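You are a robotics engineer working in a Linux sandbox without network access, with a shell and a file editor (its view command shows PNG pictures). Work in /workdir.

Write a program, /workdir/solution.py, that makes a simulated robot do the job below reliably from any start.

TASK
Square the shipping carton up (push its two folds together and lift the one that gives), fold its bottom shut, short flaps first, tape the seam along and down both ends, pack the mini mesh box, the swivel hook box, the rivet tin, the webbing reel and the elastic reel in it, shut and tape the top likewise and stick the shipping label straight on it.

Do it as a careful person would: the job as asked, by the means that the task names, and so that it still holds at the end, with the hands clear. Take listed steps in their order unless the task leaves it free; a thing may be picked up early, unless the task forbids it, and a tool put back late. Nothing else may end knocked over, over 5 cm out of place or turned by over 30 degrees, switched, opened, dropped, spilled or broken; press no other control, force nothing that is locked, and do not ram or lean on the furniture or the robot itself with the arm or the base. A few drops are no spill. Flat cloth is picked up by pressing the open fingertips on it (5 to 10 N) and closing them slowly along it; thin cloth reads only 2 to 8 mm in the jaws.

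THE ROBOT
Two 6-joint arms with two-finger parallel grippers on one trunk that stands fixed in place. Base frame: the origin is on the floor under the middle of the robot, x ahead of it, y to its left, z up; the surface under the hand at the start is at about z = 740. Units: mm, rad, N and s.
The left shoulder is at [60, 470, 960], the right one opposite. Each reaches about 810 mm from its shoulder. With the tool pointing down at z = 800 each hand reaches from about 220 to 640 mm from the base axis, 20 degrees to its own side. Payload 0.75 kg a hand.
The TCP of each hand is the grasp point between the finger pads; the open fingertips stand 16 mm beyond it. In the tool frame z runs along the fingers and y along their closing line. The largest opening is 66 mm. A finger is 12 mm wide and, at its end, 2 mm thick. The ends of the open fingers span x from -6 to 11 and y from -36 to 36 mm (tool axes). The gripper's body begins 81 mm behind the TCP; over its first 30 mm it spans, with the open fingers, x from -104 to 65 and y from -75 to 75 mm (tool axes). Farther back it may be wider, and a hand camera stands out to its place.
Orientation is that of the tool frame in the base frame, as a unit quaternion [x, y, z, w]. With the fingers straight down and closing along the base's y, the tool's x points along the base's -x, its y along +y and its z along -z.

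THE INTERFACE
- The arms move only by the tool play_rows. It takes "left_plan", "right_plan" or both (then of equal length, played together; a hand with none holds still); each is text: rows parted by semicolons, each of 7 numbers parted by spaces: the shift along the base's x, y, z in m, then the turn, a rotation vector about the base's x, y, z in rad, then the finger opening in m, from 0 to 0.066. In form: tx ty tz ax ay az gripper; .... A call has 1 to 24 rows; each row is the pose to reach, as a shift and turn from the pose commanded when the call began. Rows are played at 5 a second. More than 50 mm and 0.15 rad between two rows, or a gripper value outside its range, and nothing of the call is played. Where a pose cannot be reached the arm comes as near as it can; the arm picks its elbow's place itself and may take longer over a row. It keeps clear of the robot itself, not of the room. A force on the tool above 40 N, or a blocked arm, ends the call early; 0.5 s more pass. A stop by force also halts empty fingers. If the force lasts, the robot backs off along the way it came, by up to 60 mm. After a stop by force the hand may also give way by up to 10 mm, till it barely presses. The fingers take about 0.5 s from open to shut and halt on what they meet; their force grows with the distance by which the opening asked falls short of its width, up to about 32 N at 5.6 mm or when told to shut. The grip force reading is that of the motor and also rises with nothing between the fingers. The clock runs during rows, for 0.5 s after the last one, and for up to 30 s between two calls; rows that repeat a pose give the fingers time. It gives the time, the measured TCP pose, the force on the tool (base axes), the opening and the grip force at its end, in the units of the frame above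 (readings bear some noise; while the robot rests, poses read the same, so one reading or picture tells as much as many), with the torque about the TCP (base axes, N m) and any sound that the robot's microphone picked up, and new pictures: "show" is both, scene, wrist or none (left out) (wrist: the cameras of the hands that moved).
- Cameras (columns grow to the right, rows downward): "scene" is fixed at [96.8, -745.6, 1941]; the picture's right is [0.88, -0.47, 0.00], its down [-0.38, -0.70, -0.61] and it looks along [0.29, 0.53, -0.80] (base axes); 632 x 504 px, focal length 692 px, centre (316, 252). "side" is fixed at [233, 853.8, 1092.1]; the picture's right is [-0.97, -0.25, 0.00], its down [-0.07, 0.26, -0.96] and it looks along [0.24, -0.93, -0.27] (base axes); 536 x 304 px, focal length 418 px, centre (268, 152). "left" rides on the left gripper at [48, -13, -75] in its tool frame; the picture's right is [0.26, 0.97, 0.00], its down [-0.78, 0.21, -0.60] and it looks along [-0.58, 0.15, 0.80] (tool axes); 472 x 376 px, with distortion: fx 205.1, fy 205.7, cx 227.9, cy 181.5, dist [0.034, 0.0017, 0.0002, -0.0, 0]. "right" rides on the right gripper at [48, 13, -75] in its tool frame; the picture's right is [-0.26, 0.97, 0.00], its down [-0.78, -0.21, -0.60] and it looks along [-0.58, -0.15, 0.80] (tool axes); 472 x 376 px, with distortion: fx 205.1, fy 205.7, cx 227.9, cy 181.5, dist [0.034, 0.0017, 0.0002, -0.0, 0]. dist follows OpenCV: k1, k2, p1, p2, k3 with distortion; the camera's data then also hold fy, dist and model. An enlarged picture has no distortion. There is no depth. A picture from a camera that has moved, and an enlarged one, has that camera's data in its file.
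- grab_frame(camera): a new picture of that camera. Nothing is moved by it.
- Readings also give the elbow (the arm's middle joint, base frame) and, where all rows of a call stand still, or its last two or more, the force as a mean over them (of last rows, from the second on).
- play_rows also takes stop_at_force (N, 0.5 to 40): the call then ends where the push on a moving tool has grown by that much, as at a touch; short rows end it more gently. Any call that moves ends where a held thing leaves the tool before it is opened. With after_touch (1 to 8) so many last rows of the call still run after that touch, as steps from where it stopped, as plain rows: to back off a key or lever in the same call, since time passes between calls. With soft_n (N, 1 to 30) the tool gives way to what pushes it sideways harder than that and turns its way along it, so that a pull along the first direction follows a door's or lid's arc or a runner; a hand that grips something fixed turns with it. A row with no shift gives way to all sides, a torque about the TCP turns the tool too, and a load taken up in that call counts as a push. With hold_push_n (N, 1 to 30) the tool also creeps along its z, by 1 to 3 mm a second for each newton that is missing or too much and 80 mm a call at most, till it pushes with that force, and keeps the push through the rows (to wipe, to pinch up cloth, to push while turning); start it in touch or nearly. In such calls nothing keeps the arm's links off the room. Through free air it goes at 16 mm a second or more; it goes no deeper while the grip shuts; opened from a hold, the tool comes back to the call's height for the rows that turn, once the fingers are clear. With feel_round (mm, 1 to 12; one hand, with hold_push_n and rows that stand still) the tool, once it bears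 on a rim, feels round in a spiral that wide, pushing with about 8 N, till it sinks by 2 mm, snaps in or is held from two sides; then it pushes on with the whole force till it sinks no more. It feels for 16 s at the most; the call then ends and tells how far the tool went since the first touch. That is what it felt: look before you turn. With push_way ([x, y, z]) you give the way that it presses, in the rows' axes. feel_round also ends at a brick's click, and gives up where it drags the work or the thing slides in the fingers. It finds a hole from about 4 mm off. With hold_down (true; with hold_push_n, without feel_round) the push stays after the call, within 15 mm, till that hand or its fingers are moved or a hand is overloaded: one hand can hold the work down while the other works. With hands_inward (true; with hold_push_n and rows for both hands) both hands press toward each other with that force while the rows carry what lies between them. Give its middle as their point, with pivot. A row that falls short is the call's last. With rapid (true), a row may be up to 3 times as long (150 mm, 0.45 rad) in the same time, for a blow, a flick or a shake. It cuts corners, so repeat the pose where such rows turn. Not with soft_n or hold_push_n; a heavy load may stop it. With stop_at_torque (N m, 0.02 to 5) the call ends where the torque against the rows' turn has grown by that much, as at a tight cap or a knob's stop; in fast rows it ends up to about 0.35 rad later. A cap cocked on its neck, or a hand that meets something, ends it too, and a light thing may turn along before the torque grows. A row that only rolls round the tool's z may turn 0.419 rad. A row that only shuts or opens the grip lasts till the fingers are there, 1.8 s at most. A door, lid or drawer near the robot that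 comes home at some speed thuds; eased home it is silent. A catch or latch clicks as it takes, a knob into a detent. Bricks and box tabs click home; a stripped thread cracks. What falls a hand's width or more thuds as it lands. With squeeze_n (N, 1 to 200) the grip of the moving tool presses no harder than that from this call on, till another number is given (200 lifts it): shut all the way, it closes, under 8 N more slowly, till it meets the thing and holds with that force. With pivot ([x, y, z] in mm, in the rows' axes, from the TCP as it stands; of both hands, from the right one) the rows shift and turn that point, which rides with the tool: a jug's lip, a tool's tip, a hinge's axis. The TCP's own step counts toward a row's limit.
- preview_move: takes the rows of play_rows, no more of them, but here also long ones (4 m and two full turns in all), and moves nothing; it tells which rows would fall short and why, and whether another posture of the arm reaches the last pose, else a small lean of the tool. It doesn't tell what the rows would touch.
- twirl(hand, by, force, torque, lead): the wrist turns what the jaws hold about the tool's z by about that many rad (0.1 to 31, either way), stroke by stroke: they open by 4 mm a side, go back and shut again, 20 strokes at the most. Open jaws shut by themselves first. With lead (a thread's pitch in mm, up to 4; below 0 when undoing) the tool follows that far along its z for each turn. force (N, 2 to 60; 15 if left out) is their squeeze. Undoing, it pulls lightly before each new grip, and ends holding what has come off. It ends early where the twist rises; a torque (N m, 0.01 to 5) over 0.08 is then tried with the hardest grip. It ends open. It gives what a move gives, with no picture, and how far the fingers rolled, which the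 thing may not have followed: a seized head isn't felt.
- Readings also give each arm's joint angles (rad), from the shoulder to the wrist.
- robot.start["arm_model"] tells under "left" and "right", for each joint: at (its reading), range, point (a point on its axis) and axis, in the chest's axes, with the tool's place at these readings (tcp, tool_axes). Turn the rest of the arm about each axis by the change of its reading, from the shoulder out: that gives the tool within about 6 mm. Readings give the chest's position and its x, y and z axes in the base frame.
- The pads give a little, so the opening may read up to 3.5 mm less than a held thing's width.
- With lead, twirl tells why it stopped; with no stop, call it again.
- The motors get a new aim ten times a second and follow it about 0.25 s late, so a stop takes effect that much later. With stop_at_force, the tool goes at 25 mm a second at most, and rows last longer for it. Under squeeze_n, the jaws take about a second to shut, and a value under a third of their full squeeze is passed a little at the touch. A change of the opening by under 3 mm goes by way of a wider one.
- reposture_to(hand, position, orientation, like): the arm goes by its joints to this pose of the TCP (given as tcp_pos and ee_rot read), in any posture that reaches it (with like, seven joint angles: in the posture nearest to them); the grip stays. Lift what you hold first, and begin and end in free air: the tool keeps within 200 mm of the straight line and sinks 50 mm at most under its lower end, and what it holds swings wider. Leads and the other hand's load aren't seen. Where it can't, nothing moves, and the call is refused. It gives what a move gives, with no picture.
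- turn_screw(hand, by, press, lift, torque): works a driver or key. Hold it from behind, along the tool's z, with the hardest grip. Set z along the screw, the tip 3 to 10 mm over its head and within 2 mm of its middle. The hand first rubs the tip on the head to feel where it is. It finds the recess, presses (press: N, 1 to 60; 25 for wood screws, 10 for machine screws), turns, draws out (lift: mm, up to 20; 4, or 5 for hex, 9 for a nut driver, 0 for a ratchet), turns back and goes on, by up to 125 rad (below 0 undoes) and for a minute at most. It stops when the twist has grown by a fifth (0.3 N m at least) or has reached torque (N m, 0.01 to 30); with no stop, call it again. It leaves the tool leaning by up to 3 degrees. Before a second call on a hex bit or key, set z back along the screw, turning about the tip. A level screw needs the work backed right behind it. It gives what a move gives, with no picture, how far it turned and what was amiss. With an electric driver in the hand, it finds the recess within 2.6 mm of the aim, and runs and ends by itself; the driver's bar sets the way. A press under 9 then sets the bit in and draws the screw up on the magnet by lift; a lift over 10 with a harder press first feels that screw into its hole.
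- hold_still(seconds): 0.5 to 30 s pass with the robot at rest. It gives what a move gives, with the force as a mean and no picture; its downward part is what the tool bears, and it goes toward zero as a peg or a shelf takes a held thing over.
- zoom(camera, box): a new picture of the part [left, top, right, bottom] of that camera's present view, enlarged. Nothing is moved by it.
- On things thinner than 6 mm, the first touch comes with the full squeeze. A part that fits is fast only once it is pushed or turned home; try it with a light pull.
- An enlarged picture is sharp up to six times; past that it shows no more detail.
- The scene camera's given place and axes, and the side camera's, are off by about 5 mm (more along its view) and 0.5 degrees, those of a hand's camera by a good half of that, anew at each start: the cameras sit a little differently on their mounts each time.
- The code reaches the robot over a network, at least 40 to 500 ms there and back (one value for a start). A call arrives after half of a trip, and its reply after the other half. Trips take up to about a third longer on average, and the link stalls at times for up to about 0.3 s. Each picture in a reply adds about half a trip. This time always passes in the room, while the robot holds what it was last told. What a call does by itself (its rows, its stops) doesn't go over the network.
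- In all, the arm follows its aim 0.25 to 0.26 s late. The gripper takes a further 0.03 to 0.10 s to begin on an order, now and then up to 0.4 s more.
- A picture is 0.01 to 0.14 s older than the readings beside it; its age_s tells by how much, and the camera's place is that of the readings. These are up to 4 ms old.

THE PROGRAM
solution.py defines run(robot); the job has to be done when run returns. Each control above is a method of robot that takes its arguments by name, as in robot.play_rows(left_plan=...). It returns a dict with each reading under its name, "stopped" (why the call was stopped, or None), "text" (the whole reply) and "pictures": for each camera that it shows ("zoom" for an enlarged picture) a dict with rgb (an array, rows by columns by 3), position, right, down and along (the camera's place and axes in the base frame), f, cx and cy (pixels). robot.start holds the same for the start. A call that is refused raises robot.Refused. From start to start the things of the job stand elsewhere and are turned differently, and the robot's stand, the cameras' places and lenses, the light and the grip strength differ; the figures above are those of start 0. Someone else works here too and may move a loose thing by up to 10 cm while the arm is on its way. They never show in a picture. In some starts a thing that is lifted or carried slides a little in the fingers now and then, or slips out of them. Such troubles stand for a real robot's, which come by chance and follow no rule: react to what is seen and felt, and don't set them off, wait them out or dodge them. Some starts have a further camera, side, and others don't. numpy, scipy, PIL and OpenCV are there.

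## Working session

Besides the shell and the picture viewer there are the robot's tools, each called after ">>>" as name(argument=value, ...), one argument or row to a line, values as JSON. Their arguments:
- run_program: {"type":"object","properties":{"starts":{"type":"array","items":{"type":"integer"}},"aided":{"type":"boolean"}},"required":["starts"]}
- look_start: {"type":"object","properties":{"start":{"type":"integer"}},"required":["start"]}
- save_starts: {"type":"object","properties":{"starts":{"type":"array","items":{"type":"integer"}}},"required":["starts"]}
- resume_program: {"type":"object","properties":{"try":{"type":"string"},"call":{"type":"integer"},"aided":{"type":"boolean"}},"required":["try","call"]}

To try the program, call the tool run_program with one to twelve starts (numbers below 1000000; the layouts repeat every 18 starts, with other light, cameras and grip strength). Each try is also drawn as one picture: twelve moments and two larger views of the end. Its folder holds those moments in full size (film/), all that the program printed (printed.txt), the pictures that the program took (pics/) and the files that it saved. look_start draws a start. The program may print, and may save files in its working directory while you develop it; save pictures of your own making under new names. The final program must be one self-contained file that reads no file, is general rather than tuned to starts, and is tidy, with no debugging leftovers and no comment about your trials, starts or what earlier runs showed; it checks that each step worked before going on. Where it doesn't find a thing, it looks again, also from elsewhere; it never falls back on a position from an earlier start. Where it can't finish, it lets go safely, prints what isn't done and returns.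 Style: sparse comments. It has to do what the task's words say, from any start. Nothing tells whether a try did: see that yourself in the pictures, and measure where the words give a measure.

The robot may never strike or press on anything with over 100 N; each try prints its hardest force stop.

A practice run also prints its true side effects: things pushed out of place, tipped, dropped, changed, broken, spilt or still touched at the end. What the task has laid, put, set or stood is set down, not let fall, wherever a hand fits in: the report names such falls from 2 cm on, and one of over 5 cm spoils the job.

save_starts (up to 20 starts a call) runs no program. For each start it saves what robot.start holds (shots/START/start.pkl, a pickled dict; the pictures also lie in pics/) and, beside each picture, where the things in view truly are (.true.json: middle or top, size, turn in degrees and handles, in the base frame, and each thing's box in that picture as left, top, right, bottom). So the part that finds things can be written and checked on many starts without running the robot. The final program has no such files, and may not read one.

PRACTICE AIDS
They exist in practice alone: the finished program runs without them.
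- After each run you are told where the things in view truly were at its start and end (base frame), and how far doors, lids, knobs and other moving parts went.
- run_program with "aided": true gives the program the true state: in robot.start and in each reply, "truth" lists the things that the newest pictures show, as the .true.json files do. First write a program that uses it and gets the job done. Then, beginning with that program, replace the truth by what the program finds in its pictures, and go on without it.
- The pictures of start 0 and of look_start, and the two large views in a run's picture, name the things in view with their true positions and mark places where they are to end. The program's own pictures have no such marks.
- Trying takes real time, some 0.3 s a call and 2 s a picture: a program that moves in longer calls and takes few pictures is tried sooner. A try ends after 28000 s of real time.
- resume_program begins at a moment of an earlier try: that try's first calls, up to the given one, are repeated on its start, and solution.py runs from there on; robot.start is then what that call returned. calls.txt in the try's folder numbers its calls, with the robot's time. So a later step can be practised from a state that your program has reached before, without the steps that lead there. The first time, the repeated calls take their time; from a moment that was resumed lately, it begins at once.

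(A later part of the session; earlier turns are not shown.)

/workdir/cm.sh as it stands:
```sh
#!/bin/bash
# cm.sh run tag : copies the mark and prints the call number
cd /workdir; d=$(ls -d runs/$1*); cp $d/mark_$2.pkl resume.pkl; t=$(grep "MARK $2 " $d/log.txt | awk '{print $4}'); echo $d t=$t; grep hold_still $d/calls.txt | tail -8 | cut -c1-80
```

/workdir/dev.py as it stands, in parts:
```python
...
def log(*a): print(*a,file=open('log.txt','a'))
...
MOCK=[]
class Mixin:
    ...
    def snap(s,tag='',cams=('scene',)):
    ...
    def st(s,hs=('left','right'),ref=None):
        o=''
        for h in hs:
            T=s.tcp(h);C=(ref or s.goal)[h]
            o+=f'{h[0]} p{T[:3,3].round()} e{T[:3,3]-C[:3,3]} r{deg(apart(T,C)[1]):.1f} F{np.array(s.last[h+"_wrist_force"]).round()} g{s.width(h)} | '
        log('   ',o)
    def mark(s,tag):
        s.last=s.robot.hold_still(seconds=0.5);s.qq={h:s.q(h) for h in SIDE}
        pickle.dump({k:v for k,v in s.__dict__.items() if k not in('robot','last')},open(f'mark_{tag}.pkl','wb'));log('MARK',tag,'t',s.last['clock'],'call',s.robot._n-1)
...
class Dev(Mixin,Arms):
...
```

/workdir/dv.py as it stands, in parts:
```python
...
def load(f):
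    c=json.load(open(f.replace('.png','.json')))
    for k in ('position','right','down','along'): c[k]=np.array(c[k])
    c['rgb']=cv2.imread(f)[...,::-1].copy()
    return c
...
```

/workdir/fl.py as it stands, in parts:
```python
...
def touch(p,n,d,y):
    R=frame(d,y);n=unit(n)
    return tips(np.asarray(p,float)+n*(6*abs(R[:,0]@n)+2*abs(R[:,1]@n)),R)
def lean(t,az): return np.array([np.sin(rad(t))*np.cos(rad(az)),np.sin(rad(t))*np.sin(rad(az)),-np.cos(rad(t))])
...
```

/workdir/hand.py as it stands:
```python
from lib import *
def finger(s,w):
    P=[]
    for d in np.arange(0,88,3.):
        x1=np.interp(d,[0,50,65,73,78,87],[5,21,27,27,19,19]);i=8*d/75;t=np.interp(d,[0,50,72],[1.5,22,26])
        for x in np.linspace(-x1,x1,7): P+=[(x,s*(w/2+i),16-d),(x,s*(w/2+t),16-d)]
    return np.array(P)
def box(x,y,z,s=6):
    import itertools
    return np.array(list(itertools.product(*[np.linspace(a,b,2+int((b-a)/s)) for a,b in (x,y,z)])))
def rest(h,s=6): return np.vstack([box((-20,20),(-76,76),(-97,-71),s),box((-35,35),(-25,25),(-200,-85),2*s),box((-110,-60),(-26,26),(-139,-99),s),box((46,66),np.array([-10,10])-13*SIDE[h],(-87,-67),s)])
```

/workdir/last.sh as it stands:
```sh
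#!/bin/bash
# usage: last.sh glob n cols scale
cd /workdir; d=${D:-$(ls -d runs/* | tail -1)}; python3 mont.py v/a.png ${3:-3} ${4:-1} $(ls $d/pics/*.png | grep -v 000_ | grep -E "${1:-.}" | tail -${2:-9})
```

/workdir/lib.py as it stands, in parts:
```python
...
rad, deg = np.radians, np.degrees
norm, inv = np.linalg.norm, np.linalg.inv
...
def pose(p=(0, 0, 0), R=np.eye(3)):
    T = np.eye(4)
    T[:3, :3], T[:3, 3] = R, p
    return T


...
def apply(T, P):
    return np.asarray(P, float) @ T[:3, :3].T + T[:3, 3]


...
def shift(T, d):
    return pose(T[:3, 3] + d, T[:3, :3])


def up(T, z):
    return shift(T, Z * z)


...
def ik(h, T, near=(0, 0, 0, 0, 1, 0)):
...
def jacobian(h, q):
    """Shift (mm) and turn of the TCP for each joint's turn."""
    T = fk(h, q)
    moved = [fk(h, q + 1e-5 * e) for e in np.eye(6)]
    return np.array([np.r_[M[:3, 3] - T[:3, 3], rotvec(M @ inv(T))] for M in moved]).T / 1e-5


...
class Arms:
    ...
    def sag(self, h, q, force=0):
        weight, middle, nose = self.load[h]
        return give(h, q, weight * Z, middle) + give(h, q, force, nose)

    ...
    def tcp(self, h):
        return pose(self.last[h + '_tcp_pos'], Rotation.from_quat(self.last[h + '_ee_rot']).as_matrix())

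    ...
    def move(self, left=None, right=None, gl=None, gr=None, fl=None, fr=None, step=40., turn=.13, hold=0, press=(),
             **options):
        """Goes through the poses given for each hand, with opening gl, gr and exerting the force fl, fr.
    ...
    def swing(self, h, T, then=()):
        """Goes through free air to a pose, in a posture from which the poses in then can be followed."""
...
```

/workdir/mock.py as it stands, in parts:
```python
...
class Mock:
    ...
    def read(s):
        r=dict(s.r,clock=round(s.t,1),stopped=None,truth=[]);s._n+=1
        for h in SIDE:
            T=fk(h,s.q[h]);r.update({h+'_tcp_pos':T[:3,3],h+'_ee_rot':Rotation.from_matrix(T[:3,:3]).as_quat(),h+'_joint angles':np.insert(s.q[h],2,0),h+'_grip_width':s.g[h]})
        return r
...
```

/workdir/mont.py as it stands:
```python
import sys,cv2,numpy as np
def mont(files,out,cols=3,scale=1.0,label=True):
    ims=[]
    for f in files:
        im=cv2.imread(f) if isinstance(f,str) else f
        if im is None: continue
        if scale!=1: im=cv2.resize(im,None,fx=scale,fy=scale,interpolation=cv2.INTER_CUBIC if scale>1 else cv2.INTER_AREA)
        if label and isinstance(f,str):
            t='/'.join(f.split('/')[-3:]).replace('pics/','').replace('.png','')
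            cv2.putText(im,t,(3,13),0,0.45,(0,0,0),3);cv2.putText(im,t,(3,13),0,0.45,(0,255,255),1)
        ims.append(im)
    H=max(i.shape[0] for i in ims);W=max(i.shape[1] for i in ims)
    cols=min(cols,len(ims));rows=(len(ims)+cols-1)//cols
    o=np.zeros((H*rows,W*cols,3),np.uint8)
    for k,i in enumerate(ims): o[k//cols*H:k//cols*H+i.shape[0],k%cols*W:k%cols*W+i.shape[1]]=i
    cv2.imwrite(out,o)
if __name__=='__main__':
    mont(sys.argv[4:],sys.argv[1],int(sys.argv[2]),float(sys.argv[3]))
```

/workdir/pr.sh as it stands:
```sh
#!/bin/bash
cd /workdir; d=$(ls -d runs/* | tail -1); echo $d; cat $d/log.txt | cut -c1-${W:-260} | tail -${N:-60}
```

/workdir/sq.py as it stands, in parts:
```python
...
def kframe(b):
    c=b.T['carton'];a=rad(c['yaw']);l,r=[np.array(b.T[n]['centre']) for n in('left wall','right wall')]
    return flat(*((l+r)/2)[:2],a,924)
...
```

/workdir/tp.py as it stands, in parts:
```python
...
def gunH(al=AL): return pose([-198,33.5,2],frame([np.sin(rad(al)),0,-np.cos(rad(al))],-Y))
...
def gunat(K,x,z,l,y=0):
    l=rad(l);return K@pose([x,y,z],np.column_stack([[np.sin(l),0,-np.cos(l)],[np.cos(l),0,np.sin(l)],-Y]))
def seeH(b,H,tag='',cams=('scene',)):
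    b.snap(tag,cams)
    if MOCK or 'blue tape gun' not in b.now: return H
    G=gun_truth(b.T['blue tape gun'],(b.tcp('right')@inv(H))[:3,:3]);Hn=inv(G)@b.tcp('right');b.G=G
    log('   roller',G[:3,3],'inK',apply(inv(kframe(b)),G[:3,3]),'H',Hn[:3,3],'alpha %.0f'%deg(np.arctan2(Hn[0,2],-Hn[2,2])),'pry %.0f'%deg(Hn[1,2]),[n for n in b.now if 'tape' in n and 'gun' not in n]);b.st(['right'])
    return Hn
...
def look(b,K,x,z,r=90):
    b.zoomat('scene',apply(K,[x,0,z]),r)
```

>>> resume_program(
  try="runs/054_start13",
  call=112,
  aided=true,
)

```text
start 13: the program ran to its end; ended at 209 s after 39 calls; force stops 1, the hardest at 40 N; side effects: order carton back bottom is still touched; order carton front bottom is still touched; tape gun is still touched; picture: runs/056_start13/film.png
truly, at the start (base frame, mm): shipping carton middle [465.0, 38.0, 742.0], turned -100.0 degrees; mini mesh box middle [406.0, 343.0, 762.0], turned 97.0 degrees; shipping carton inside top [421.0, 46.0, 828.0], turned -100.0 degrees; swivel hook box middle [496.0, 309.0, 757.0], turned 97.0 degrees; rivet tin middle [484.0, 410.0, 756.0], turned 97.0 degrees; webbing reel middle [583.0, 314.0, 759.0], turned 97.0 degrees; elastic reel middle [571.0, 413.0, 765.0], turned 97.0 degrees; shipping label middle [672.0, -316.0, 815.0], turned -122.0 degrees; picking tray middle [496.0, 354.0, 746.0], turned 97.0 degrees; shipping carton back bottom flap middle [342.0, -112.0, 752.0], turned to 0.0 degrees (shut 90.0, open 0.0); shipping carton front bottom flap middle [373.0, 55.0, 742.0], turned to 0.0 degrees (shut 90.0, open 0.0); shipping carton back wall middle [435.0, -129.0, 752.0], turned to 178.0 degrees (shut 90.0, open 0.0); shipping carton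 left bottom flap middle [383.0, 89.0, 749.0], turned to 0.0 degrees (shut 90.0, open 0.0); shipping carton left wall middle [471.0, 73.0, 749.0], turned to 2.0 degrees (shut 90.0, open 0.0); shipping carton left top flap middle [560.0, 57.0, 749.0], turned to 0.0 degrees (shut 90.0, open 0.0); shipping carton back top flap middle [527.0, -146.0, 752.0], turned to 0.0 degrees (shut 90.0, open 0.0)
truly, at the end (base frame, mm): shipping carton middle [344.0, -111.0, 876.0], turned -31.0 degrees; mini mesh box middle [406.0, 343.0, 762.0], turned 97.0 degrees; shipping carton inside top [389.0, -37.0, 921.0], turned -31.0 degrees; swivel hook box middle [496.0, 309.0, 757.0], turned 97.0 degrees; rivet tin middle [484.0, 410.0, 756.0], turned 97.0 degrees; webbing reel middle [583.0, 314.0, 759.0], turned 97.0 degrees; elastic reel middle [571.0, 413.0, 765.0], turned 97.0 degrees; shipping label middle [672.0, -316.0, 815.0], turned -122.0 degrees; shipping carton left bottom flap middle [323.0, 2.0, 923.0], turned to 89.6 degrees (shut 90.0, open 0.0); shipping carton back bottom flap middle [416.0, -2.0, 931.0], turned to 85.4 degrees (shut 90.0, open 0.0); shipping carton front bottom flap middle [366.0, -75.0, 929.0], turned to 87.0 degrees (shut 90.0, open 0.0); blue tape gun middle [515.0, -124.0, 1082.0], turned -32.0 degrees; shipping carton left wall middle [287.0, 25.0, 876.0], turned to 88.5 degrees (shut 90.0, open 0.0); shipping carton back wall middle [438.0, 35.0, 876.0], turned to 91.5 degrees (shut 90.0, open 0.0); shipping carton right bottom flap middle [459.0, -79.0, 923.0], turned to 89.6 degrees (shut 90.0, open 0.0); shipping carton left top flap middle [287.0, 25.0, 786.0], turned to 0.0 degrees (shut 90.0, open 0.0)
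truly, parts that move: shipping carton back bottom flap turns from 90 (shut) to 0 (open) degrees: 0 at the start, 0 to 90.3 on the way, 85.4 at the end; shipping carton front bottom flap turns from 90 (shut) to 0 (open) degrees: 0 at the start, 0 to 90.3 on the way, 87 at the end; shipping carton back wall turns from 90 (shut) to 0 (open) degrees: 178 at the start, 91.5 to 178 on the way, 91.5 at the end; shipping carton left bottom flap turns from 90 (shut) to 0 (open) degrees: 0 at the start, 0 to 90 on the way, 89.6 at the end; shipping carton left wall turns from 90 (shut) to 0 (open) degrees: 2 at the start, 2 to 88.5 on the way, 88.5 at the end; shipping carton left top flap turns from 90 (shut) to 0 (open) degrees: 0 at the start, 0 to 0 on the way, 0 at the end; shipping carton back top flap turns from 90 (shut) to 0 (open) degrees: 0 at the start, 0 to 0 on the way, 0 at the end; shipping carton right bottom flap turns from 90 (shut) to 0 (open) degrees: 90 at the start, 89.6 to 90 on the way, 89.6 at the end
```

```bash
cd /workdir && ./pr.sh | sed -E 's/(BBF|FBF|LBF|RBF)=90 //g; s/(LW|RW|BW)=[0-9]+ //g'; ./last.sh 'zoom' 4 2 1
```

```text
runs/056_start13
resumed
[] t=162.6 carton[ 344 -111  876]y-31.0t90 
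[pivoted] t=176.6 carton[ 344 -111  876]y-31.0t90 
   roller [ 595.7 -436.9  764.7] inK [ 381.1 -236.9 -159.3] H [-205.7   34.3    2. ] alpha 40 pry 4 []
    r p[ 440. -392.  896.] e[0. 0. 0.] r0.0 F[-7. -0. -2.] g22.8 | 
[rolled] t=180.4 carton[ 344 -111  876]y-31.0t90 
   roller [ 599.5 -470.4  757.9] inK [ 401.7 -263.6 -166.1] H [-207.4   33.6    5.3] alpha 37 pry 5 []
    r p[ 519. -422.  946.] e[0. 0. 0.] r0.0 F[-9.  2.  1.] g21.5 | 
[air] t=189.9 carton[ 344 -111  876]y-31.0t90 
   roller [ 530.4 -144.7  857.1] inK [174.7 -20.1 -66.9] H [-214.    35.5    6.2] alpha 34 pry 1 []
    r p[ 610. -171. 1057.] e[0. 0. 0.] r0.0 F[ 8.  3. -1.] g21.5 | 
MARK gun t 191.1 call 20
STOP 192.3 stopped in row 1 (right hand): the force on the tool passed its limit at 40 N (the readings are from after the stop); th
[near] t=194.8 BBF=88 carton[ 344 -111  876]y-31.0t90 FBF=89 
   roller [ 514.7 -117.   873.7] inK [146.7  -4.  -50.3] H [-215.2   36.9    6.6] alpha 34 pry 1 []
    r p[ 591. -169. 1072.] e[0. 0. 0.] r0.0 F[ 8.  2. -2.] g21.5 | 
[touch] t=197.4 BBF=87 carton[ 344 -111  876]y-31.0t90 FBF=88 
   roller [ 509.9 -108.3  882.7] inK [138.1   1.  -41.3] H [-214.9   37.     6.1] alpha 34 pry 0 []
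    r p[ 582. -158. 1082.] e[-0.8  2.2  5.2] r0.3 F[12.  2. -4.] g21.5 | 
[up] t=199.6 BBF=87 carton[ 344 -111  876]y-31.0t90 FBF=88 
   roller [ 506.7 -108.8  928.1] inK [135.7  -1.1   4.1] H [-214.3   34.9    6.4] alpha 34 pry 3 []
    r p[ 579. -157. 1127.] e[-3.6  3.8 10. ] r0.8 F[-9. -4. -7.] g21.5 | 
[corner] t=205.0 BBF=86 carton[ 344 -111  876]y-31.0t90 FBF=87 
   roller [ 501.9 -108.8  934.3] inK [131.5  -3.6  10.3] H [-211.7   36.3    5.8] alpha 35 pry 1 []
    r p[ 528. -126. 1147.] e[ 2.4  0.4 -9.3] r2.0 F[ 9.  4. -1.] g21.5 | 
[top] t=208.0 BBF=86 carton[ 344 -111  876]y-31.0t90 FBF=87 
   roller [ 499.5 -114.1  932.9] inK [132.2  -9.4   8.9] H [-211.    38.     5.9] alpha 36 pry -5 []
    r p[ 489. -114. 1147.] e[ 18.1 -20.5  -9.1] r8.1 F[13.  2.  1.] g22.3 | 
MARK top t 209.2 call 39
```

View /workdir/v/a.png

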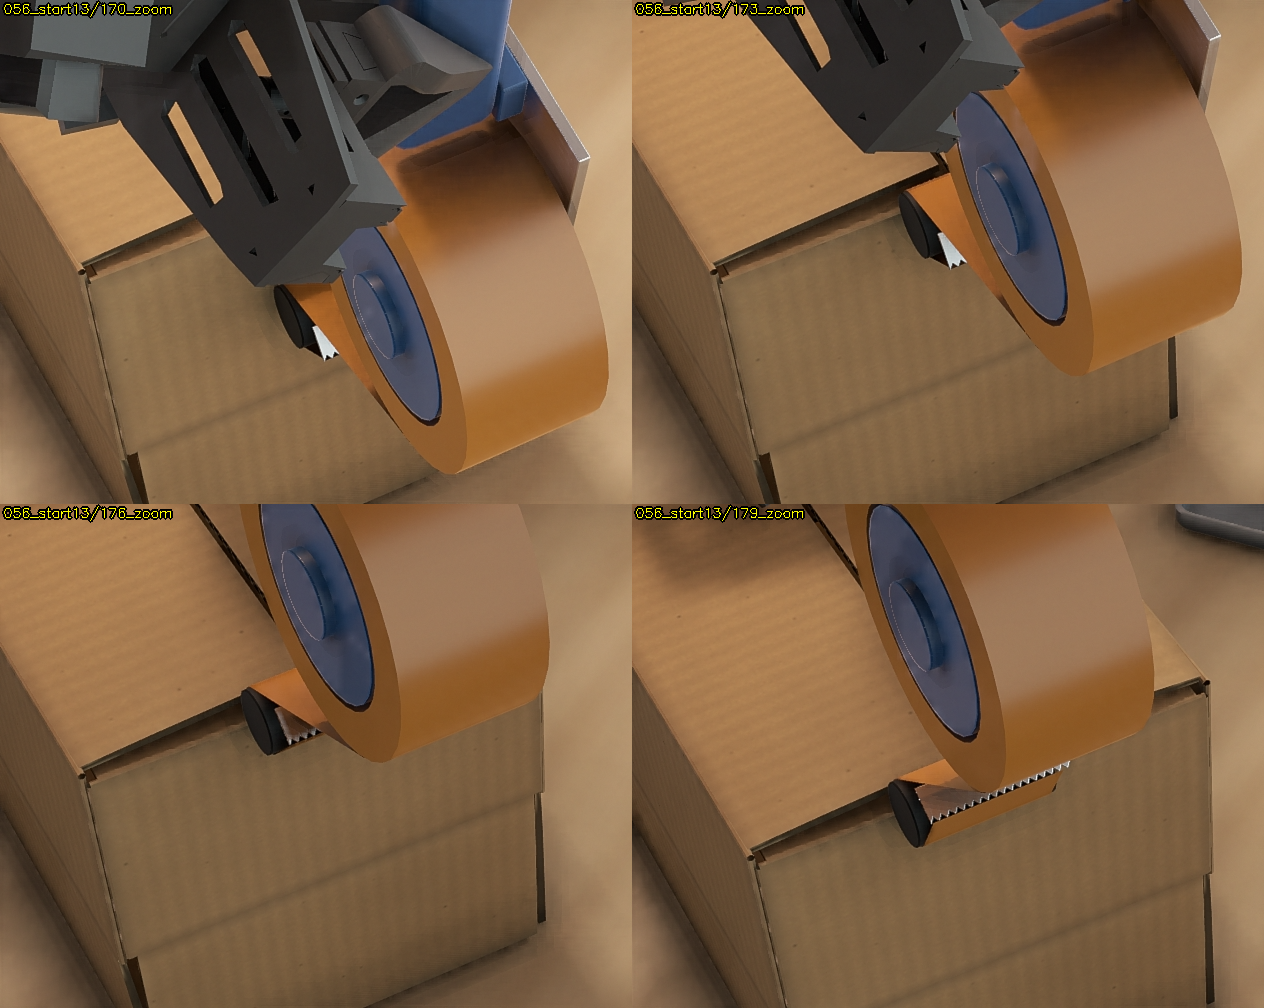

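```bash
cd /workdir
./cm.sh 056 top | tail -2
cat > solution.py <<'E'
import sys
sys.path.insert(0,'/workdir')
from tp import *
@guard
def run(robot):
    b=Dev(robot);b.snap()
    K=kframe(b);H=pose([-214,35,6],gunH(35)[:3,:3])
    G=lambda x,z,l:gunat(K,x,z,l)@H;u=K[:3,0]
    b.move(right=[G(140,15,0),G(135,45,0),G(105,45,0)],fr=0,step=15)
    b.move(left=up(b.tcp('left'),-5),fl=-10*Z)
    H=seeH(b,H,'above')
    b.move(right=G(105,17,0),step=6,press=both);b.move(fr=-18*Z,hold=5);seeH(b,H,'touch');look(b,K,100,0)
    b.move(right=G(50,17,0),step=5);seeH(b,H,'top');look(b,K,100,0)
    b.move(right=[G(50,17,0),G(50,50,0)],fr=0,step=6);seeH(b,H,'off');look(b,K,100,0)
    b.move(right=[G(160,50,0),G(160,-50,0),G(136,-50,0)],step=15,press=both);b.move(fr=-7*u,hold=5);seeH(b,H,'wall');look(b,K,124,-30)
    b.move(right=G(136,-15,0),step=5);seeH(b,H,'wall');look(b,K,124,-30)
    b.move(right=G(160,-15,0),fr=0,step=5);seeH(b,H,'wall');look(b,K,124,-30)
    b.mark('t2')
E
python3 mock.py
```

```text
132 191.1 s hold_still
151 209.2 s hold_still
t 78 calls 26
```

>>> resume_program(
  try="runs/056_start13",
  call=151,
  aided=true,
)

```text
start 13: the program ran to its end; ended at 235 s after 25 calls; force stops 1, the hardest at 40 N; side effects: order carton back bottom is still touched; order carton front bottom is still touched; tape gun is still touched; picture: runs/057_start13/film.png
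truly, at the start (base frame, mm): shipping carton middle [465.0, 38.0, 742.0], turned -100.0 degrees; mini mesh box middle [406.0, 343.0, 762.0], turned 97.0 degrees; shipping carton inside top [421.0, 46.0, 828.0], turned -100.0 degrees; swivel hook box middle [496.0, 309.0, 757.0], turned 97.0 degrees; rivet tin middle [484.0, 410.0, 756.0], turned 97.0 degrees; webbing reel middle [583.0, 314.0, 759.0], turned 97.0 degrees; elastic reel middle [571.0, 413.0, 765.0], turned 97.0 degrees; shipping label middle [672.0, -316.0, 815.0], turned -122.0 degrees; picking tray middle [496.0, 354.0, 746.0], turned 97.0 degrees; shipping carton back bottom flap middle [342.0, -112.0, 752.0], turned to 0.0 degrees (shut 90.0, open 0.0); shipping carton front bottom flap middle [373.0, 55.0, 742.0], turned to 0.0 degrees (shut 90.0, open 0.0); shipping carton back wall middle [435.0, -129.0, 752.0], turned to 178.0 degrees (shut 90.0, open 0.0); shipping carton left bottom flap middle [383.0, 89.0, 749.0], turned to 0.0 degrees (shut 90.0, open 0.0); shipping carton left wall middle [471.0, 73.0, 749.0], turned to 2.0 degrees (shut 90.0, open 0.0); shipping carton left top flap middle [560.0, 57.0, 749.0], turned to 0.0 degrees (shut 90.0, open 0.0); shipping carton back top flap middle [527.0, -146.0, 752.0], turned to 0.0 degrees (shut 90.0, open 0.0)
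truly, at the end (base frame, mm): shipping carton middle [346.0, -108.0, 876.0], turned -31.0 degrees; mini mesh box middle [406.0, 343.0, 762.0], turned 97.0 degrees; shipping carton inside top [391.0, -34.0, 921.0], turned -31.0 degrees; swivel hook box middle [496.0, 309.0, 757.0], turned 97.0 degrees; rivet tin middle [484.0, 410.0, 756.0], turned 97.0 degrees; webbing reel middle [583.0, 314.0, 759.0], turned 97.0 degrees; elastic reel middle [571.0, 413.0, 765.0], turned 97.0 degrees; shipping label middle [672.0, -316.0, 815.0], turned -122.0 degrees; shipping carton left bottom flap middle [325.0, 4.0, 923.0], turned to 90.1 degrees (shut 90.0, open 0.0); shipping carton back bottom flap middle [417.0, 1.0, 927.0], turned to 90.3 degrees (shut 90.0, open 0.0); shipping carton front bottom flap middle [368.0, -72.0, 927.0], turned to 90.3 degrees (shut 90.0, open 0.0); blue tape gun middle [569.0, -146.0, 1048.0], turned 133.0 degrees; shipping carton left wall middle [289.0, 28.0, 876.0], turned to 88.4 degrees (shut 90.0, open 0.0); shipping carton back wall middle [440.0, 37.0, 876.0], turned to 91.6 degrees (shut 90.0, open 0.0); shipping carton right bottom flap middle [460.0, -76.0, 923.0], turned to 90.1 degrees (shut 90.0, open 0.0); shipping carton left top flap middle [289.0, 28.0, 786.0], turned to 0.0 degrees (shut 90.0, open 0.0)
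truly, parts that move: shipping carton back bottom flap turns from 90 (shut) to 0 (open) degrees: 0 at the start, 0 to 90.3 on the way, 90.3 at the end; shipping carton front bottom flap turns from 90 (shut) to 0 (open) degrees: 0 at the start, 0 to 90.3 on the way, 90.3 at the end; shipping carton back wall turns from 90 (shut) to 0 (open) degrees: 178 at the start, 91.6 to 178 on the way, 91.6 at the end; shipping carton left bottom flap turns from 90 (shut) to 0 (open) degrees: 0 at the start, 0 to 90.1 on the way, 90.1 at the end; shipping carton left wall turns from 90 (shut) to 0 (open) degrees: 2 at the start, 2 to 88.4 on the way, 88.4 at the end; shipping carton left top flap turns from 90 (shut) to 0 (open) degrees: 0 at the start, 0 to 0 on the way, 0 at the end; shipping carton back top flap turns from 90 (shut) to 0 (open) degrees: 0 at the start, 0 to 0 on the way, 0 at the end; shipping carton right bottom flap turns from 90 (shut) to 0 (open) degrees: 90 at the start, 89.6 to 90.4 on the way, 90.1 at the end
```

```bash
cd /workdir && ./pr.sh | sed -E 's/(BBF|FBF|LBF|RBF)=90 //g; s/(LW|RW|BW)=[0-9]+ //g'; ./last.sh 'zoom' 6 3 0.8
```

```text
runs/057_start13
resumed
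[] t=208.9 BBF=85 carton[ 344 -111  876]y-31.0t90 FBF=87 
[above] t=213.1 carton[ 345 -109  876]y-31.0t90 
   roller [501.3 -90.1 973.4] inK [121.   10.8  49.4] H [-212.9   36.6    3.6] alpha 37 pry -2 []
    r p[ 512. -114. 1188.] e[ 0.6 -1.  -0.1] r0.1 F[11.  6.  2.] g21.6 | 
[touch] t=217.8 carton[ 346 -109  876]y-31.0t90 
   roller [478.2 -95.4 939.9] inK [104.2  -6.1  15.9] H [-213.2   35.3    3.6] alpha 39 pry 1 []
    r p[ 513. -124. 1151.] e[  2.7 -10.1  -2.7] r1.0 F[ 6.  2. 21.] g21.8 | 
[top] t=220.8 carton[ 346 -109  876]y-31.0t90 
   roller [438.1 -84.6 939.5] inK [ 64.3 -17.5  15.5] H [-212.4   35.3    3. ] alpha 39 pry 1 []
    r p[ 464. -102. 1153.] e[  0.4 -16.1  -1.3] r4.6 F[ 6.  1. 17.] g21.9 | 
[off] t=224.0 carton[ 346 -109  876]y-31.0t90 
   roller [428.5 -62.4 976.4] inK [44.6 -3.4 52.4] H [-212.6   34.8    3.6] alpha 38 pry 2 []
    r p[ 462.  -89. 1188.] e[0. 0. 0.] r0.0 F[ -8.  -5. -10.] g21.8 | 
[wall] t=230.3 carton[ 346 -109  876]y-31.0t90 
   roller [ 506.9 -110.5  868. ] inK [136.6  -4.2 -56. ] H [-214.3   38.8    3.7] alpha 38 pry -5 []
    r p[ 529. -127. 1084.] e[-8.4  2.6 -2.8] r1.7 F[10. -0. -4.] g22.9 | 
[wall] t=232.4 carton[ 346 -109  876]y-31.0t90 
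   roller [ 507.3 -109.7  905.7] inK [136.5  -3.3 -18.3] H [-215.1   38.1    3.9] alpha 37 pry -4 []
    r p[ 528. -125. 1123.] e[-9.6  4.7  0.8] r2.0 F[-1. -6. -8.] g23.1 | 
[wall] t=234.2 carton[ 346 -108  876]y-31.0t90 
   roller [ 521.7 -119.9  907.8] inK [154.1  -4.7 -16.2] H [-215.7   36.6    4.5] alpha 37 pry -0 []
    r p[ 556. -144. 1122.] e[0. 0. 0.] r0.0 F[-10.  -4.  -9.] g21.6 | 
MARK t2 t 235.4 call 25
```

View /workdir/v/a.png

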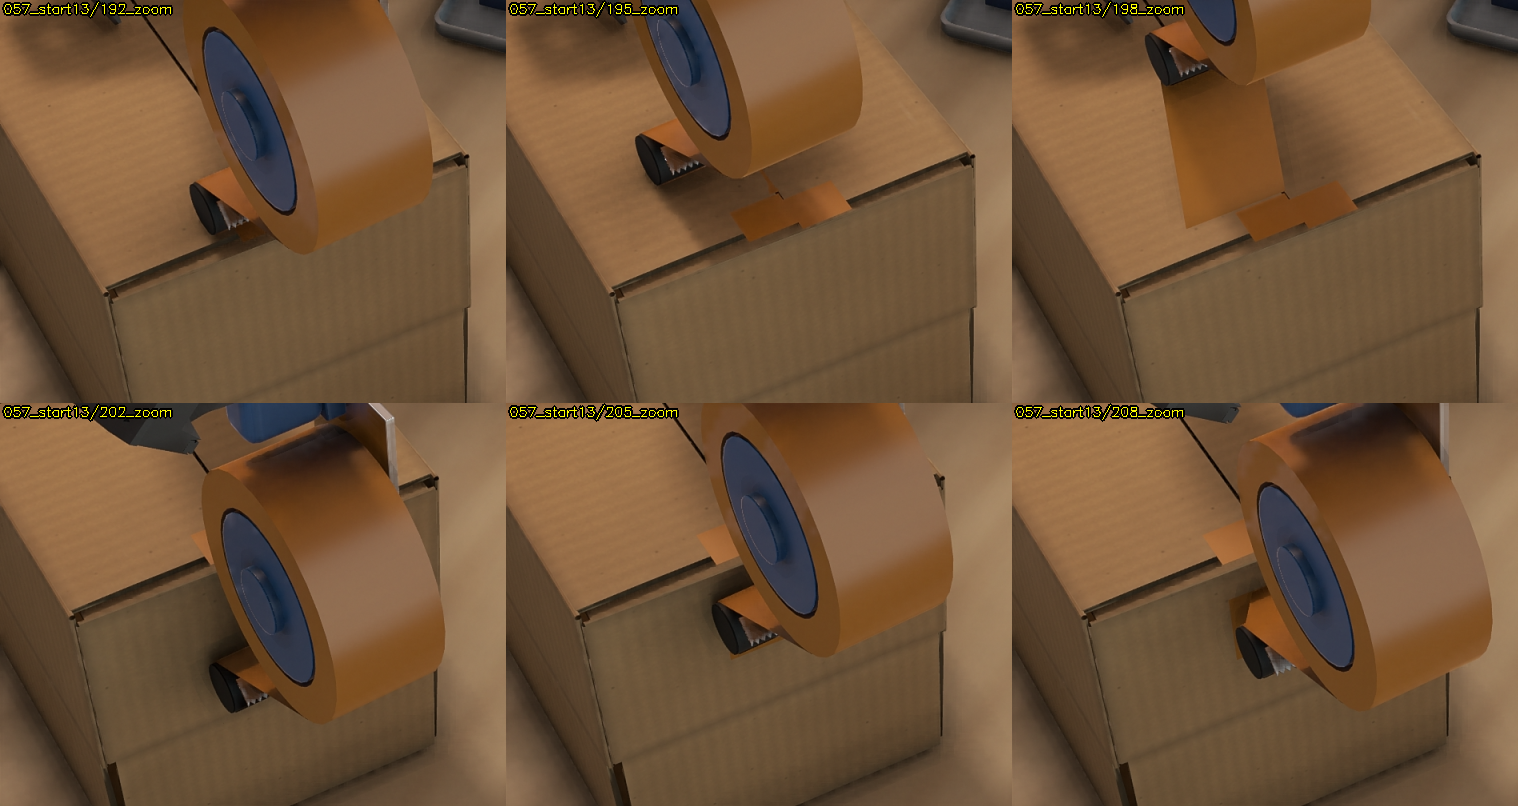

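```bash
cd /workdir && python3 - <<'E'
from PIL import Image
d='runs/057_start13/pics/'
a=[Image.open(d+f'{n}_zoom.png').crop(b).resize((750,600),Image.LANCZOS) for n,b in((195,(150,130,475,390)),(198,(150,60,475,320)),(205,(200,140,450,340)),(208,(200,140,450,340)))]
o=Image.new('RGB',(1500,1200))
for i,x in enumerate(a): o.paste(x,(i%2*750,i//2*600))
o.save('v/a.png')
E
cat runs/057_start13/pics/208_zoom.true.json 2>/dev/null | head -c 600; ls runs/057_start13 runs/057_start13/film
```

```text
runs/057_start13:
calls.txt
film
film.png
log.txt
mark_t2.pkl
pics
printed.txt
solution.py

runs/057_start13/film:
00_162s.png
01_171s.png
02_180s.png
03_205s.png
04_209s.png
05_213s.png
06_218s.png
07_221s.png
08_224s.png
09_232s.png
10_234s.png
11_235s.png
```

View /workdir/v/a.png

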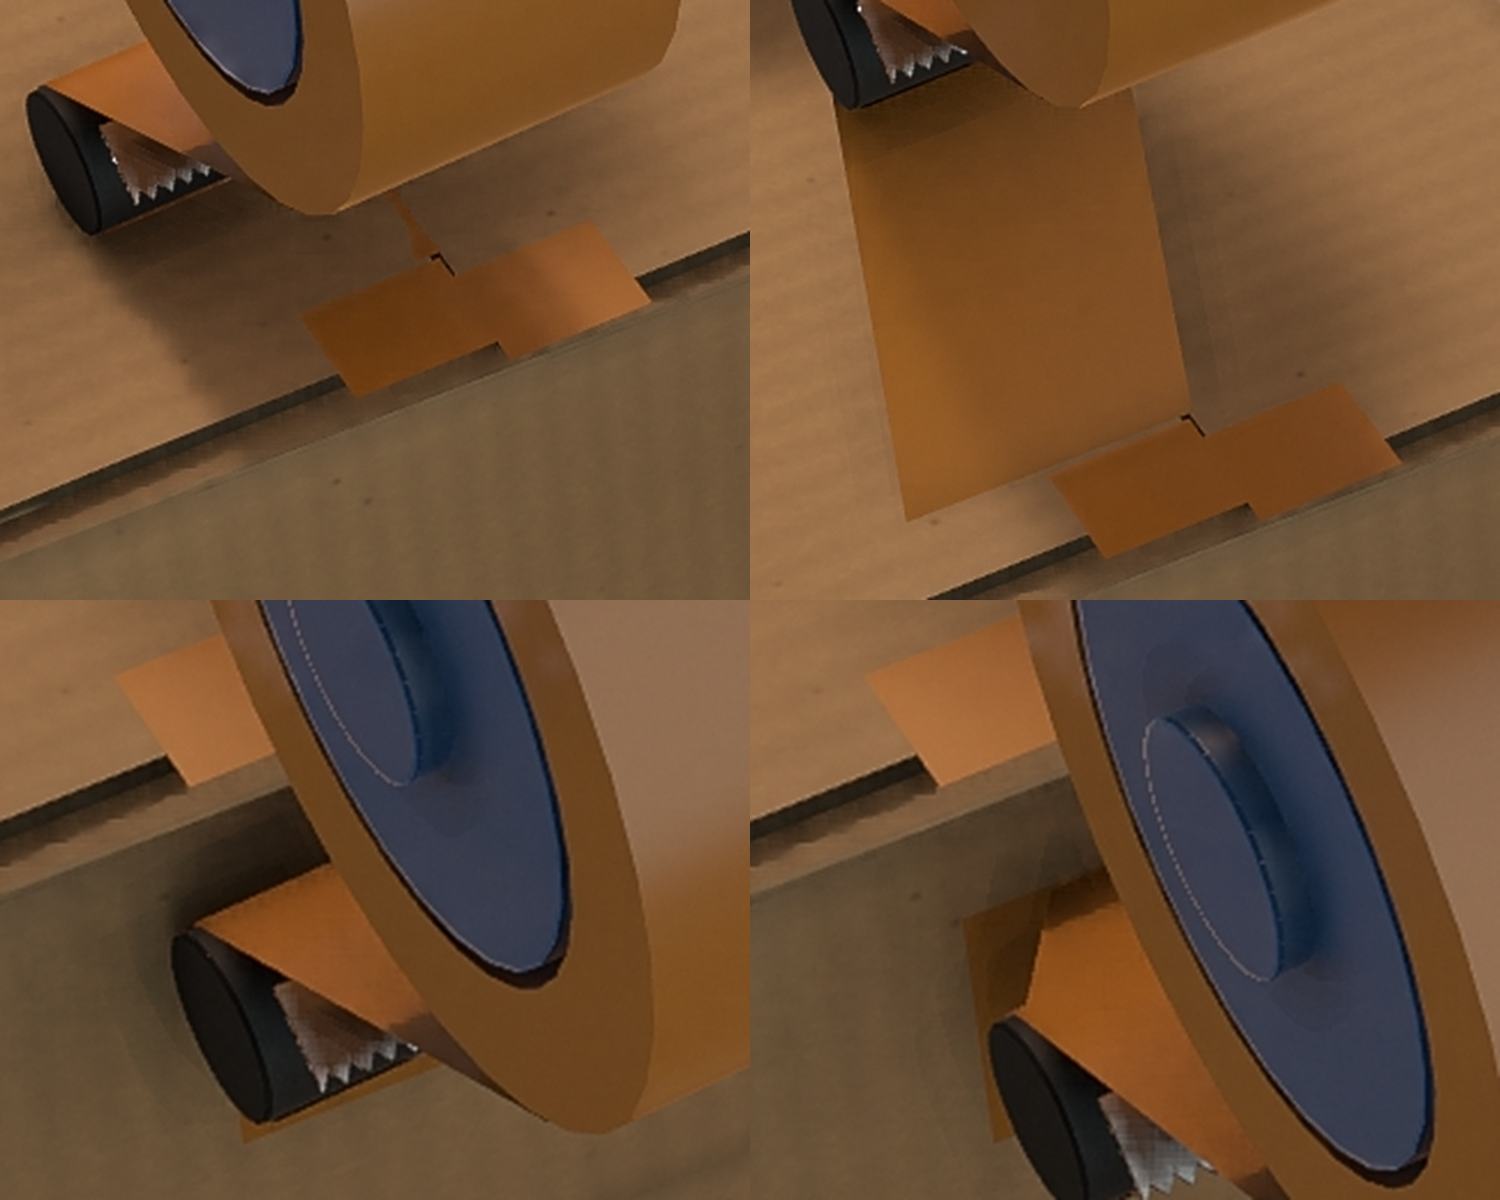

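```bash
cd /workdir
./cm.sh 056 gun | tail -1
cat >> tp.py <<'E'
def joints(b,h):
    q=b.q(h);w=np.r_[b.last[h+'_wrist_force'],np.array(b.last[h+'_moment'])*1000]
    log('      dq',(ik(h,b.cmd[h],q)-q)*1000,'model',b.sag(h,q,b.force[h])*1000,'Nm',(jacobian(h,q).T@w/1000).round(2).tolist())
class Stroke:
    def __init__(s,b,K,H): s.b,s.K,s.H,s.y=b,K,H,0
    def go(s,pts,tag=None,step=8,**k):
        """pts: (x,z,lean,fx,fz)"""
        b=s.b;ok=b.move(right=[gunat(s.K,*p[:3],s.y)@s.H for p in pts],fr=[s.K[:3,:3]@[p[3],0,p[4]] for p in pts],step=step,turn=.06,press=both,**k)
        if tag:
            Hn=seeH(b,s.H,tag);joints(b,'right');e=apply(inv(s.K),(b.tcp('right')@inv(Hn))[:3,3])[1]
            s.y-=.7*e
            if not MOCK: log('      tilt %.1f steer %.1f bias %.1f'%(deg(b.G[2,2]),deg(b.G[:3,2]@s.K[:3,0]),s.y))
def arc(x,z,a0,a1,l0,l1,f0,f1,n=4):
    o=[]
    for t in np.linspace(0,1,n):
        a=rad(a0+t*(a1-a0));f=f0+t*(f1-f0);o.append((x+12*np.cos(a),z+12*np.sin(a),l0+t*(l1-l0),-f*np.cos(a),-f*np.sin(a)))
    return o
def beside(K,z=5): return K@touch([10,62,z],Z,lean(40,-70),-X)
E
cat > solution.py <<'E'
import sys
sys.path.insert(0,'/workdir')
from tp import *
@guard
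def run(robot):
    b=Dev(robot);b.snap()
    K=kframe(b);H=pose([-214,35,5],gunH(35)[:3,:3]);S=Stroke(b,K,H)
    b.move(right=gunat(K,160,-45,0)@H,step=15)
    S.go([(150,-45,0,0,0)],'near')
    S.go([(136,-45,0,0,0),(136,-45,0,-7,0)],'touch',hold=3);look(b,K,124,-30)
    S.go([(136,0,0,-7,0),(136,8,0,-5,0),(132,17,0,-3,0),(124,19,0,0,-3),(116,17,0,0,-9)],'corner',step=5);look(b,K,124,-20)
    S.go([(85,17,0,0,-9)],'top')
    S.go([(50,17,0,0,-9)],'top');look(b,K,100,0)
    L=b.tcp('left');b.move(left=up(L,25),fl=0,step=10)
    b.swing('left',shift(up(beside(K),45),10*K[:3,1]),[beside(K)]);b.move(left=beside(K),step=8,press=both);b.move(fl=-10*Z);b.st();b.snap('beside')
    b.mark('mid')
    S.go([(0,17,10,0,-9)],'top')
    S.go([(-55,17,28,0,-9)],'top')
    S.go([(-115,17,45,0,-9)],'top');look(b,K,-20,0,170)
    S.go(arc(-124,5,90,180,45,50,9,6)+[(-136,-45,50,6,0)],'down',step=5);look(b,K,-124,0,120);b.snap('',['left'])
    b.mark('down')
    S.go([(-136,-65,50,6,0),(-140,-65,30,6,0)],'cut',step=5)
    S.go([(-170,-50,30,0,0),(-200,40,40,0,0)],'away',step=15);look(b,K,-60,0,190);b.snap('',['left'])
    b.mark('cut')
E
python3 mock.py; python3 -c "
import pickle;print(pickle.load(open('/workdir/shots/13/start.pkl','rb'))['pictures'].keys())"
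```

```text
151 209.2 s hold_still
  reposture left [-0.4  0.2 -0.4 -1.9  1.8  4. ]
  ! solution.py 15 {'hands': 2, 'lease': -25}
t 98 calls 41
dict_keys(['scene', 'right', 'left', 'side'])
```

```bash
cd /workdir && sed -i 's/lean(40,-70),-X)/lean(42,-70),Rz(rad(-70))@Y)/' tp.py && python3 - <<'E'
s=open('solution.py').read()
s=s.replace("b.move(left=up(L,25),fl=0,step=10)","b.move(left=[up(L,20),shift(up(L,35),-20*K[:3,0]+40*K[:3,1])],fl=0,gl=0,step=15)")
s=s.replace("b.move(left=up(L,25),fl=0,step=10)","").replace("b.snap('',['left'])","b.snap('',['left','side'])")
s=s.replace("b.move(left=[up(L,20),shift(up(L,35),-20*K[:3,0]+40*K[:3,1])],fl=0,gl=0,step=15)","b.move(left=up(L,25),fl=0,step=15);b.move(left=shift(up(L,35),-20*K[:3,0]+40*K[:3,1]),gl=0)")
open('solution.py','w').write(s)
E
python3 mock.py
```

```text
  reposture left [-0.4  0.3 -0.6 -1.9  1.7  1.1]
  ! solution.py 15 {'lease': -21}
t 99 calls 44
```

>>> resume_program(
  try="runs/056_start13",
  call=132,
  aided=true,
)

```text
start 13: the program ran to its end; ended at 237 s after 38 calls; force stops 0; side effects: order carton right bottom is still touched; tape gun is still touched; order carton back bottom is still touched; picture: runs/058_start13/film.png
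truly, at the start (base frame, mm): shipping carton middle [465.0, 38.0, 742.0], turned -100.0 degrees; mini mesh box middle [406.0, 343.0, 762.0], turned 97.0 degrees; shipping carton inside top [421.0, 46.0, 828.0], turned -100.0 degrees; swivel hook box middle [496.0, 309.0, 757.0], turned 97.0 degrees; rivet tin middle [484.0, 410.0, 756.0], turned 97.0 degrees; webbing reel middle [583.0, 314.0, 759.0], turned 97.0 degrees; elastic reel middle [571.0, 413.0, 765.0], turned 97.0 degrees; shipping label middle [672.0, -316.0, 815.0], turned -122.0 degrees; picking tray middle [496.0, 354.0, 746.0], turned 97.0 degrees; shipping carton back bottom flap middle [342.0, -112.0, 752.0], turned to 0.0 degrees (shut 90.0, open 0.0); shipping carton front bottom flap middle [373.0, 55.0, 742.0], turned to 0.0 degrees (shut 90.0, open 0.0); shipping carton back wall middle [435.0, -129.0, 752.0], turned to 178.0 degrees (shut 90.0, open 0.0); shipping carton left bottom flap middle [383.0, 89.0, 749.0], turned to 0.0 degrees (shut 90.0, open 0.0); shipping carton left wall middle [471.0, 73.0, 749.0], turned to 2.0 degrees (shut 90.0, open 0.0); shipping carton left top flap middle [560.0, 57.0, 749.0], turned to 0.0 degrees (shut 90.0, open 0.0); shipping carton back top flap middle [527.0, -146.0, 752.0], turned to 0.0 degrees (shut 90.0, open 0.0)
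truly, at the end (base frame, mm): shipping carton middle [318.0, -21.0, 876.0], turned -25.0 degrees; mini mesh box middle [406.0, 343.0, 762.0], turned 97.0 degrees; shipping carton inside top [356.0, 57.0, 921.0], turned -25.0 degrees; swivel hook box middle [496.0, 309.0, 757.0], turned 97.0 degrees; rivet tin middle [484.0, 410.0, 756.0], turned 97.0 degrees; webbing reel middle [583.0, 314.0, 759.0], turned 97.0 degrees; elastic reel middle [571.0, 413.0, 765.0], turned 97.0 degrees; shipping label middle [672.0, -316.0, 815.0], turned -122.0 degrees; shipping carton right bottom flap middle [430.0, 23.0, 923.0], turned to 90.1 degrees (shut 90.0, open 0.0); shipping carton right wall middle [469.0, 4.0, 876.0], turned to 87.7 degrees (shut 90.0, open 0.0); blue tape gun middle [311.0, 85.0, 1049.0], turned -89.0 degrees; shipping carton back bottom flap middle [380.0, 94.0, 927.0], turned to 90.3 degrees (shut 90.0, open 0.0); shipping carton front bottom flap middle [334.0, 11.0, 952.0], turned to 55.2 degrees (shut 90.0, open 0.0); shipping carton back wall middle [399.0, 133.0, 876.0], turned to 92.3 degrees (shut 90.0, open 0.0); shipping carton left bottom flap middle [287.0, 88.0, 923.0], turned to 90.2 degrees (shut 90.0, open 0.0); shipping carton right top flap middle [469.0, 3.0, 786.0], turned to -0.1 degrees (shut 90.0, open 0.0)
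truly, parts that move: shipping carton back bottom flap turns from 90 (shut) to 0 (open) degrees: 0 at the start, 0 to 90.3 on the way, 90.3 at the end; shipping carton front bottom flap turns from 90 (shut) to 0 (open) degrees: 0 at the start, 0 to 90.3 on the way, 55.2 at the end; shipping carton back wall turns from 90 (shut) to 0 (open) degrees: 178 at the start, 89.9 to 178 on the way, 92.3 at the end; shipping carton left bottom flap turns from 90 (shut) to 0 (open) degrees: 0 at the start, 0 to 90.2 on the way, 90.2 at the end; shipping carton left wall turns from 90 (shut) to 0 (open) degrees: 2 at the start, 2 to 90.1 on the way, 89 at the end; shipping carton left top flap turns from 90 (shut) to 0 (open) degrees: 0 at the start, 0 to 0 on the way, 0 at the end; shipping carton back top flap turns from 90 (shut) to 0 (open) degrees: 0 at the start, 0 to 0 on the way, 0 at the end; shipping carton right bottom flap turns from 90 (shut) to 0 (open) degrees: 90 at the start, 88.4 to 90.1 on the way, 90.1 at the end
```

```bash
cd /workdir && cat > pr2.sh <<'E'
./pr.sh | sed -E 's/(BBF|FBF|LBF|RBF)=90 //g; s/(LW|RW|BW)=[0-9]+ //g; s/roller \[[^]]*\] //; s/ +/ /g'
E
chmod +x pr2.sh; ./pr2.sh; ./last.sh 'zoom|left|side' 10 4 0.7
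```

```text
runs/058_start13
 tilt -0.0 steer 3.1 bias -0.6
[corner] t=200.0 carton[ 343 -111 876]y-31.0t90 
 inK [136. -8.7 -6.8] H [-212.7 37. 4.5] alpha 36 pry -3 []
 r p[ 523. -123. 1132.] e[ 5.3 -3.2 -22.9] r3.3 F[11. 5. -2.] g21.6 | 
 dq [ 7.8 -34.9 16.3 5.5 -14.6 -12.6] model [ 0. 11.6 9.9 -13.5 8.9 -27.2] Nm [-1.48, 2.82, -0.6, -0.14, -1.7, 0.14]
 tilt 2.0 steer 0.4 bias 5.5
[top] t=201.6 carton[ 343 -111 876]y-31.0t90 
 inK [137. -12. -7.1] H [-212.3 37.5 4.5] alpha 36 pry -0 []
 r p[ 511. -115. 1132.] e[ 16.9 -16.5 -22.7] r5.7 F[14. 3. -1.] g21.6 | 
 dq [ 35.3 -37.3 24.3 21.1 -17.9 50.8] model [ 0. 11.8 10.2 -10.8 10.2 -19.4] Nm [-3.42, 2.77, -1.1, -1.19, -2.12, -0.41]
 tilt 3.0 steer 3.9 bias 14.0
[top] t=203.2 carton[ 343 -111 876]y-31.0t90 
 inK [135.8 -9.1 -6.3] H [-212.3 38.1 4.8] alpha 35 pry -3 []
 r p[ 492. -98. 1132.] e[ 23.8 -24.7 -22.5] r7.6 F[14. 2. -1.] g22.8 | 
 dq [ 54.7 -29.1 15.4 24.3 -15.7 90.4] model [ 0. 11.8 10.5 -8.6 11.4 -15.1] Nm [-3.94, 2.69, -1.01, -1.73, -2.01, -0.73]
 tilt 4.0 steer 3.4 bias 20.3
 l p[431. 23. 938.] e[-2.8 1.6 -6.4] r0.8 F[ 0. -0. 12.] g0.2 | r p[ 472. -78. 1134.] e[ 3.7 -3.9 -20.9] r3.7 F[ 6. 5. -3.] g21.6 | 
[beside] t=212.0 carton[320 -24 876]y-25.0t90 FBF=53 
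MARK mid t 213.1 call 22
[top] t=215.9 carton[320 -24 876]y-25.0t90 FBF=53 
 inK [ 98.6 -42.9 2. ] H [-210.7 36.4 3.9] alpha 37 pry -3 []
 r p[ 417. -40. 1136.] e[ 20. -17. -22.1] r6.8 F[ 9. 4. -2.] g22.1 | 
 dq [ 44.6 -21.9 8.3 17.4 -16.8 88.3] model [ 0. 12. 11.2 1.4 14.4 2.9] Nm [-2.62, 2.49, -0.19, -1.36, -0.79, -0.63]
 tilt 3.0 steer 1.6 bias 16.8
[top] t=220.3 carton[318 -22 876]y-25.0t90 FBF=53 
 inK [-30.6 -84.9 16.2] H [-204.4 34.2 6. ] alpha 19 pry -2 []
 r p[ 289. 36. 1128.] e[ -1.5 -1.3 -18.7] r3.2 F[-1. -8. -8.] g21.5 | 
 dq [ 2.1 7.7 -10.7 -11. -4. 6.2] model [ 0. 11.5 10.4 15.6 8.1 24.6] Nm [-0.99, 2.75, 4.13, 1.07, 1.69, 0.29]
 tilt 15.8 steer -9.7 bias 51.8
[top] t=224.1 carton[318 -22 876]y-25.0t90 FBF=54 
 inK [-95.7 -71.7 26.8] H [-200.9 32.1 4.1] alpha 10 pry -1 []
 r p[ 209. 124. 1095.] e[ 0.9 -3.2 -22.1] r2.7 F[ 0. -13. -5.] g21.5 | 
 dq [ 6.8 17.4 -31.4 0.8 2.1 38.6] model [-0. 11.2 7.9 27.4 0.7 58.5] Nm [-2.1, 1.59, 3.51, 0.88, 2.67, -0.2]
 tilt 18.6 steer -17.9 bias 82.1
[down] t=230.7 carton[318 -21 876]y-25.0t90 FBF=68 
 inK [-74. -59. 27.2] H [-198.9 30.6 2.2] alpha 2 pry -2 []
 r p[ 227. 159. 1048.] e[ 33.9 -12.8 4.3] r10.5 F[-0. -0. 2.] g21.5 | 
 dq [ -5.7 22.9 -29.3 13.2 9.7 54.3] model [-54.5 -8.3 -2.7 -32.5 21.1 -81.4] Nm [0.19, -0.51, -0.11, -0.32, 0.17, -0.41]
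 tilt 16.7 steer -27.8 bias 102.1
[] t=230.7 carton[318 -21 876]y-25.0t90 FBF=68 
MARK down t 232.0 call 36
[cut] t=236.8 carton[318 -21 876]y-25.0t90 FBF=55 
 inK [-72.2 -77.2 26.8] H [-198. 33.2 4.2] alpha -12 pry 0 []
 r p[ 295. 140. 1066.] e[ 40. -17.8 3.8] r9.4 F[ 2. 12. 0.] g22.3 | 
 dq [ -2.7 -19.8 -4.9 9.5 -5.4 33.3] model [-56.2 -8.7 -4.1 -39.3 16.9 -98.1] Nm [1.65, 1.51, -1.08, -0.1, -1.67, -0.2]
 tilt 33.7 steer -27.3 bias 134.3
Traceback (most recent call last):
 File "/workdir/dev.py", line 49, in run
 try: f(robot)
 ~^^^^^^^
 File "solution.py", line 23, in run
 S.go([(-170,-50,30,0,0),(-200,40,40,0,0)],'away',step=15);look(b,K,-60,0,190);b.snap('',['left','side'])
 ~~~~^^^^^^^^^^^^^^^^^^^^^^^^^^^^^^^^^^^^^^^^^^^^^^^^^^^^^
 File "/workdir/tp.py", line 41, in go
 b=s.b;ok=b.move(right=[gunat(s.K,*p[:3],s.y)@s.H for p in pts],fr=[s.K[:3,:3]@[p[3],0,p[4]] for p in pts],step=step,turn=.06,press=both,**k)
 ~~~~~~^^^^^^^^^^^^^^^^^^^^^^^^^^^^^^^^^^^^^^^^^^^^^^^^^^^^^^^^^^^^^^^^^^^^^^^^^^^^^^^^^^^^^^^^^^^^^^^^^^^^^^^^^^^^^^^^^^^^^^^^^^^^^
 File "/workdir/lib.py", line 268, in move
 raise Failed('the %s hand cannot reach %s' % (h, nxt[h][0][:3, 3].round()))
lib.Failed: the right hand cannot reach [ 191. 233. 1150.]
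```

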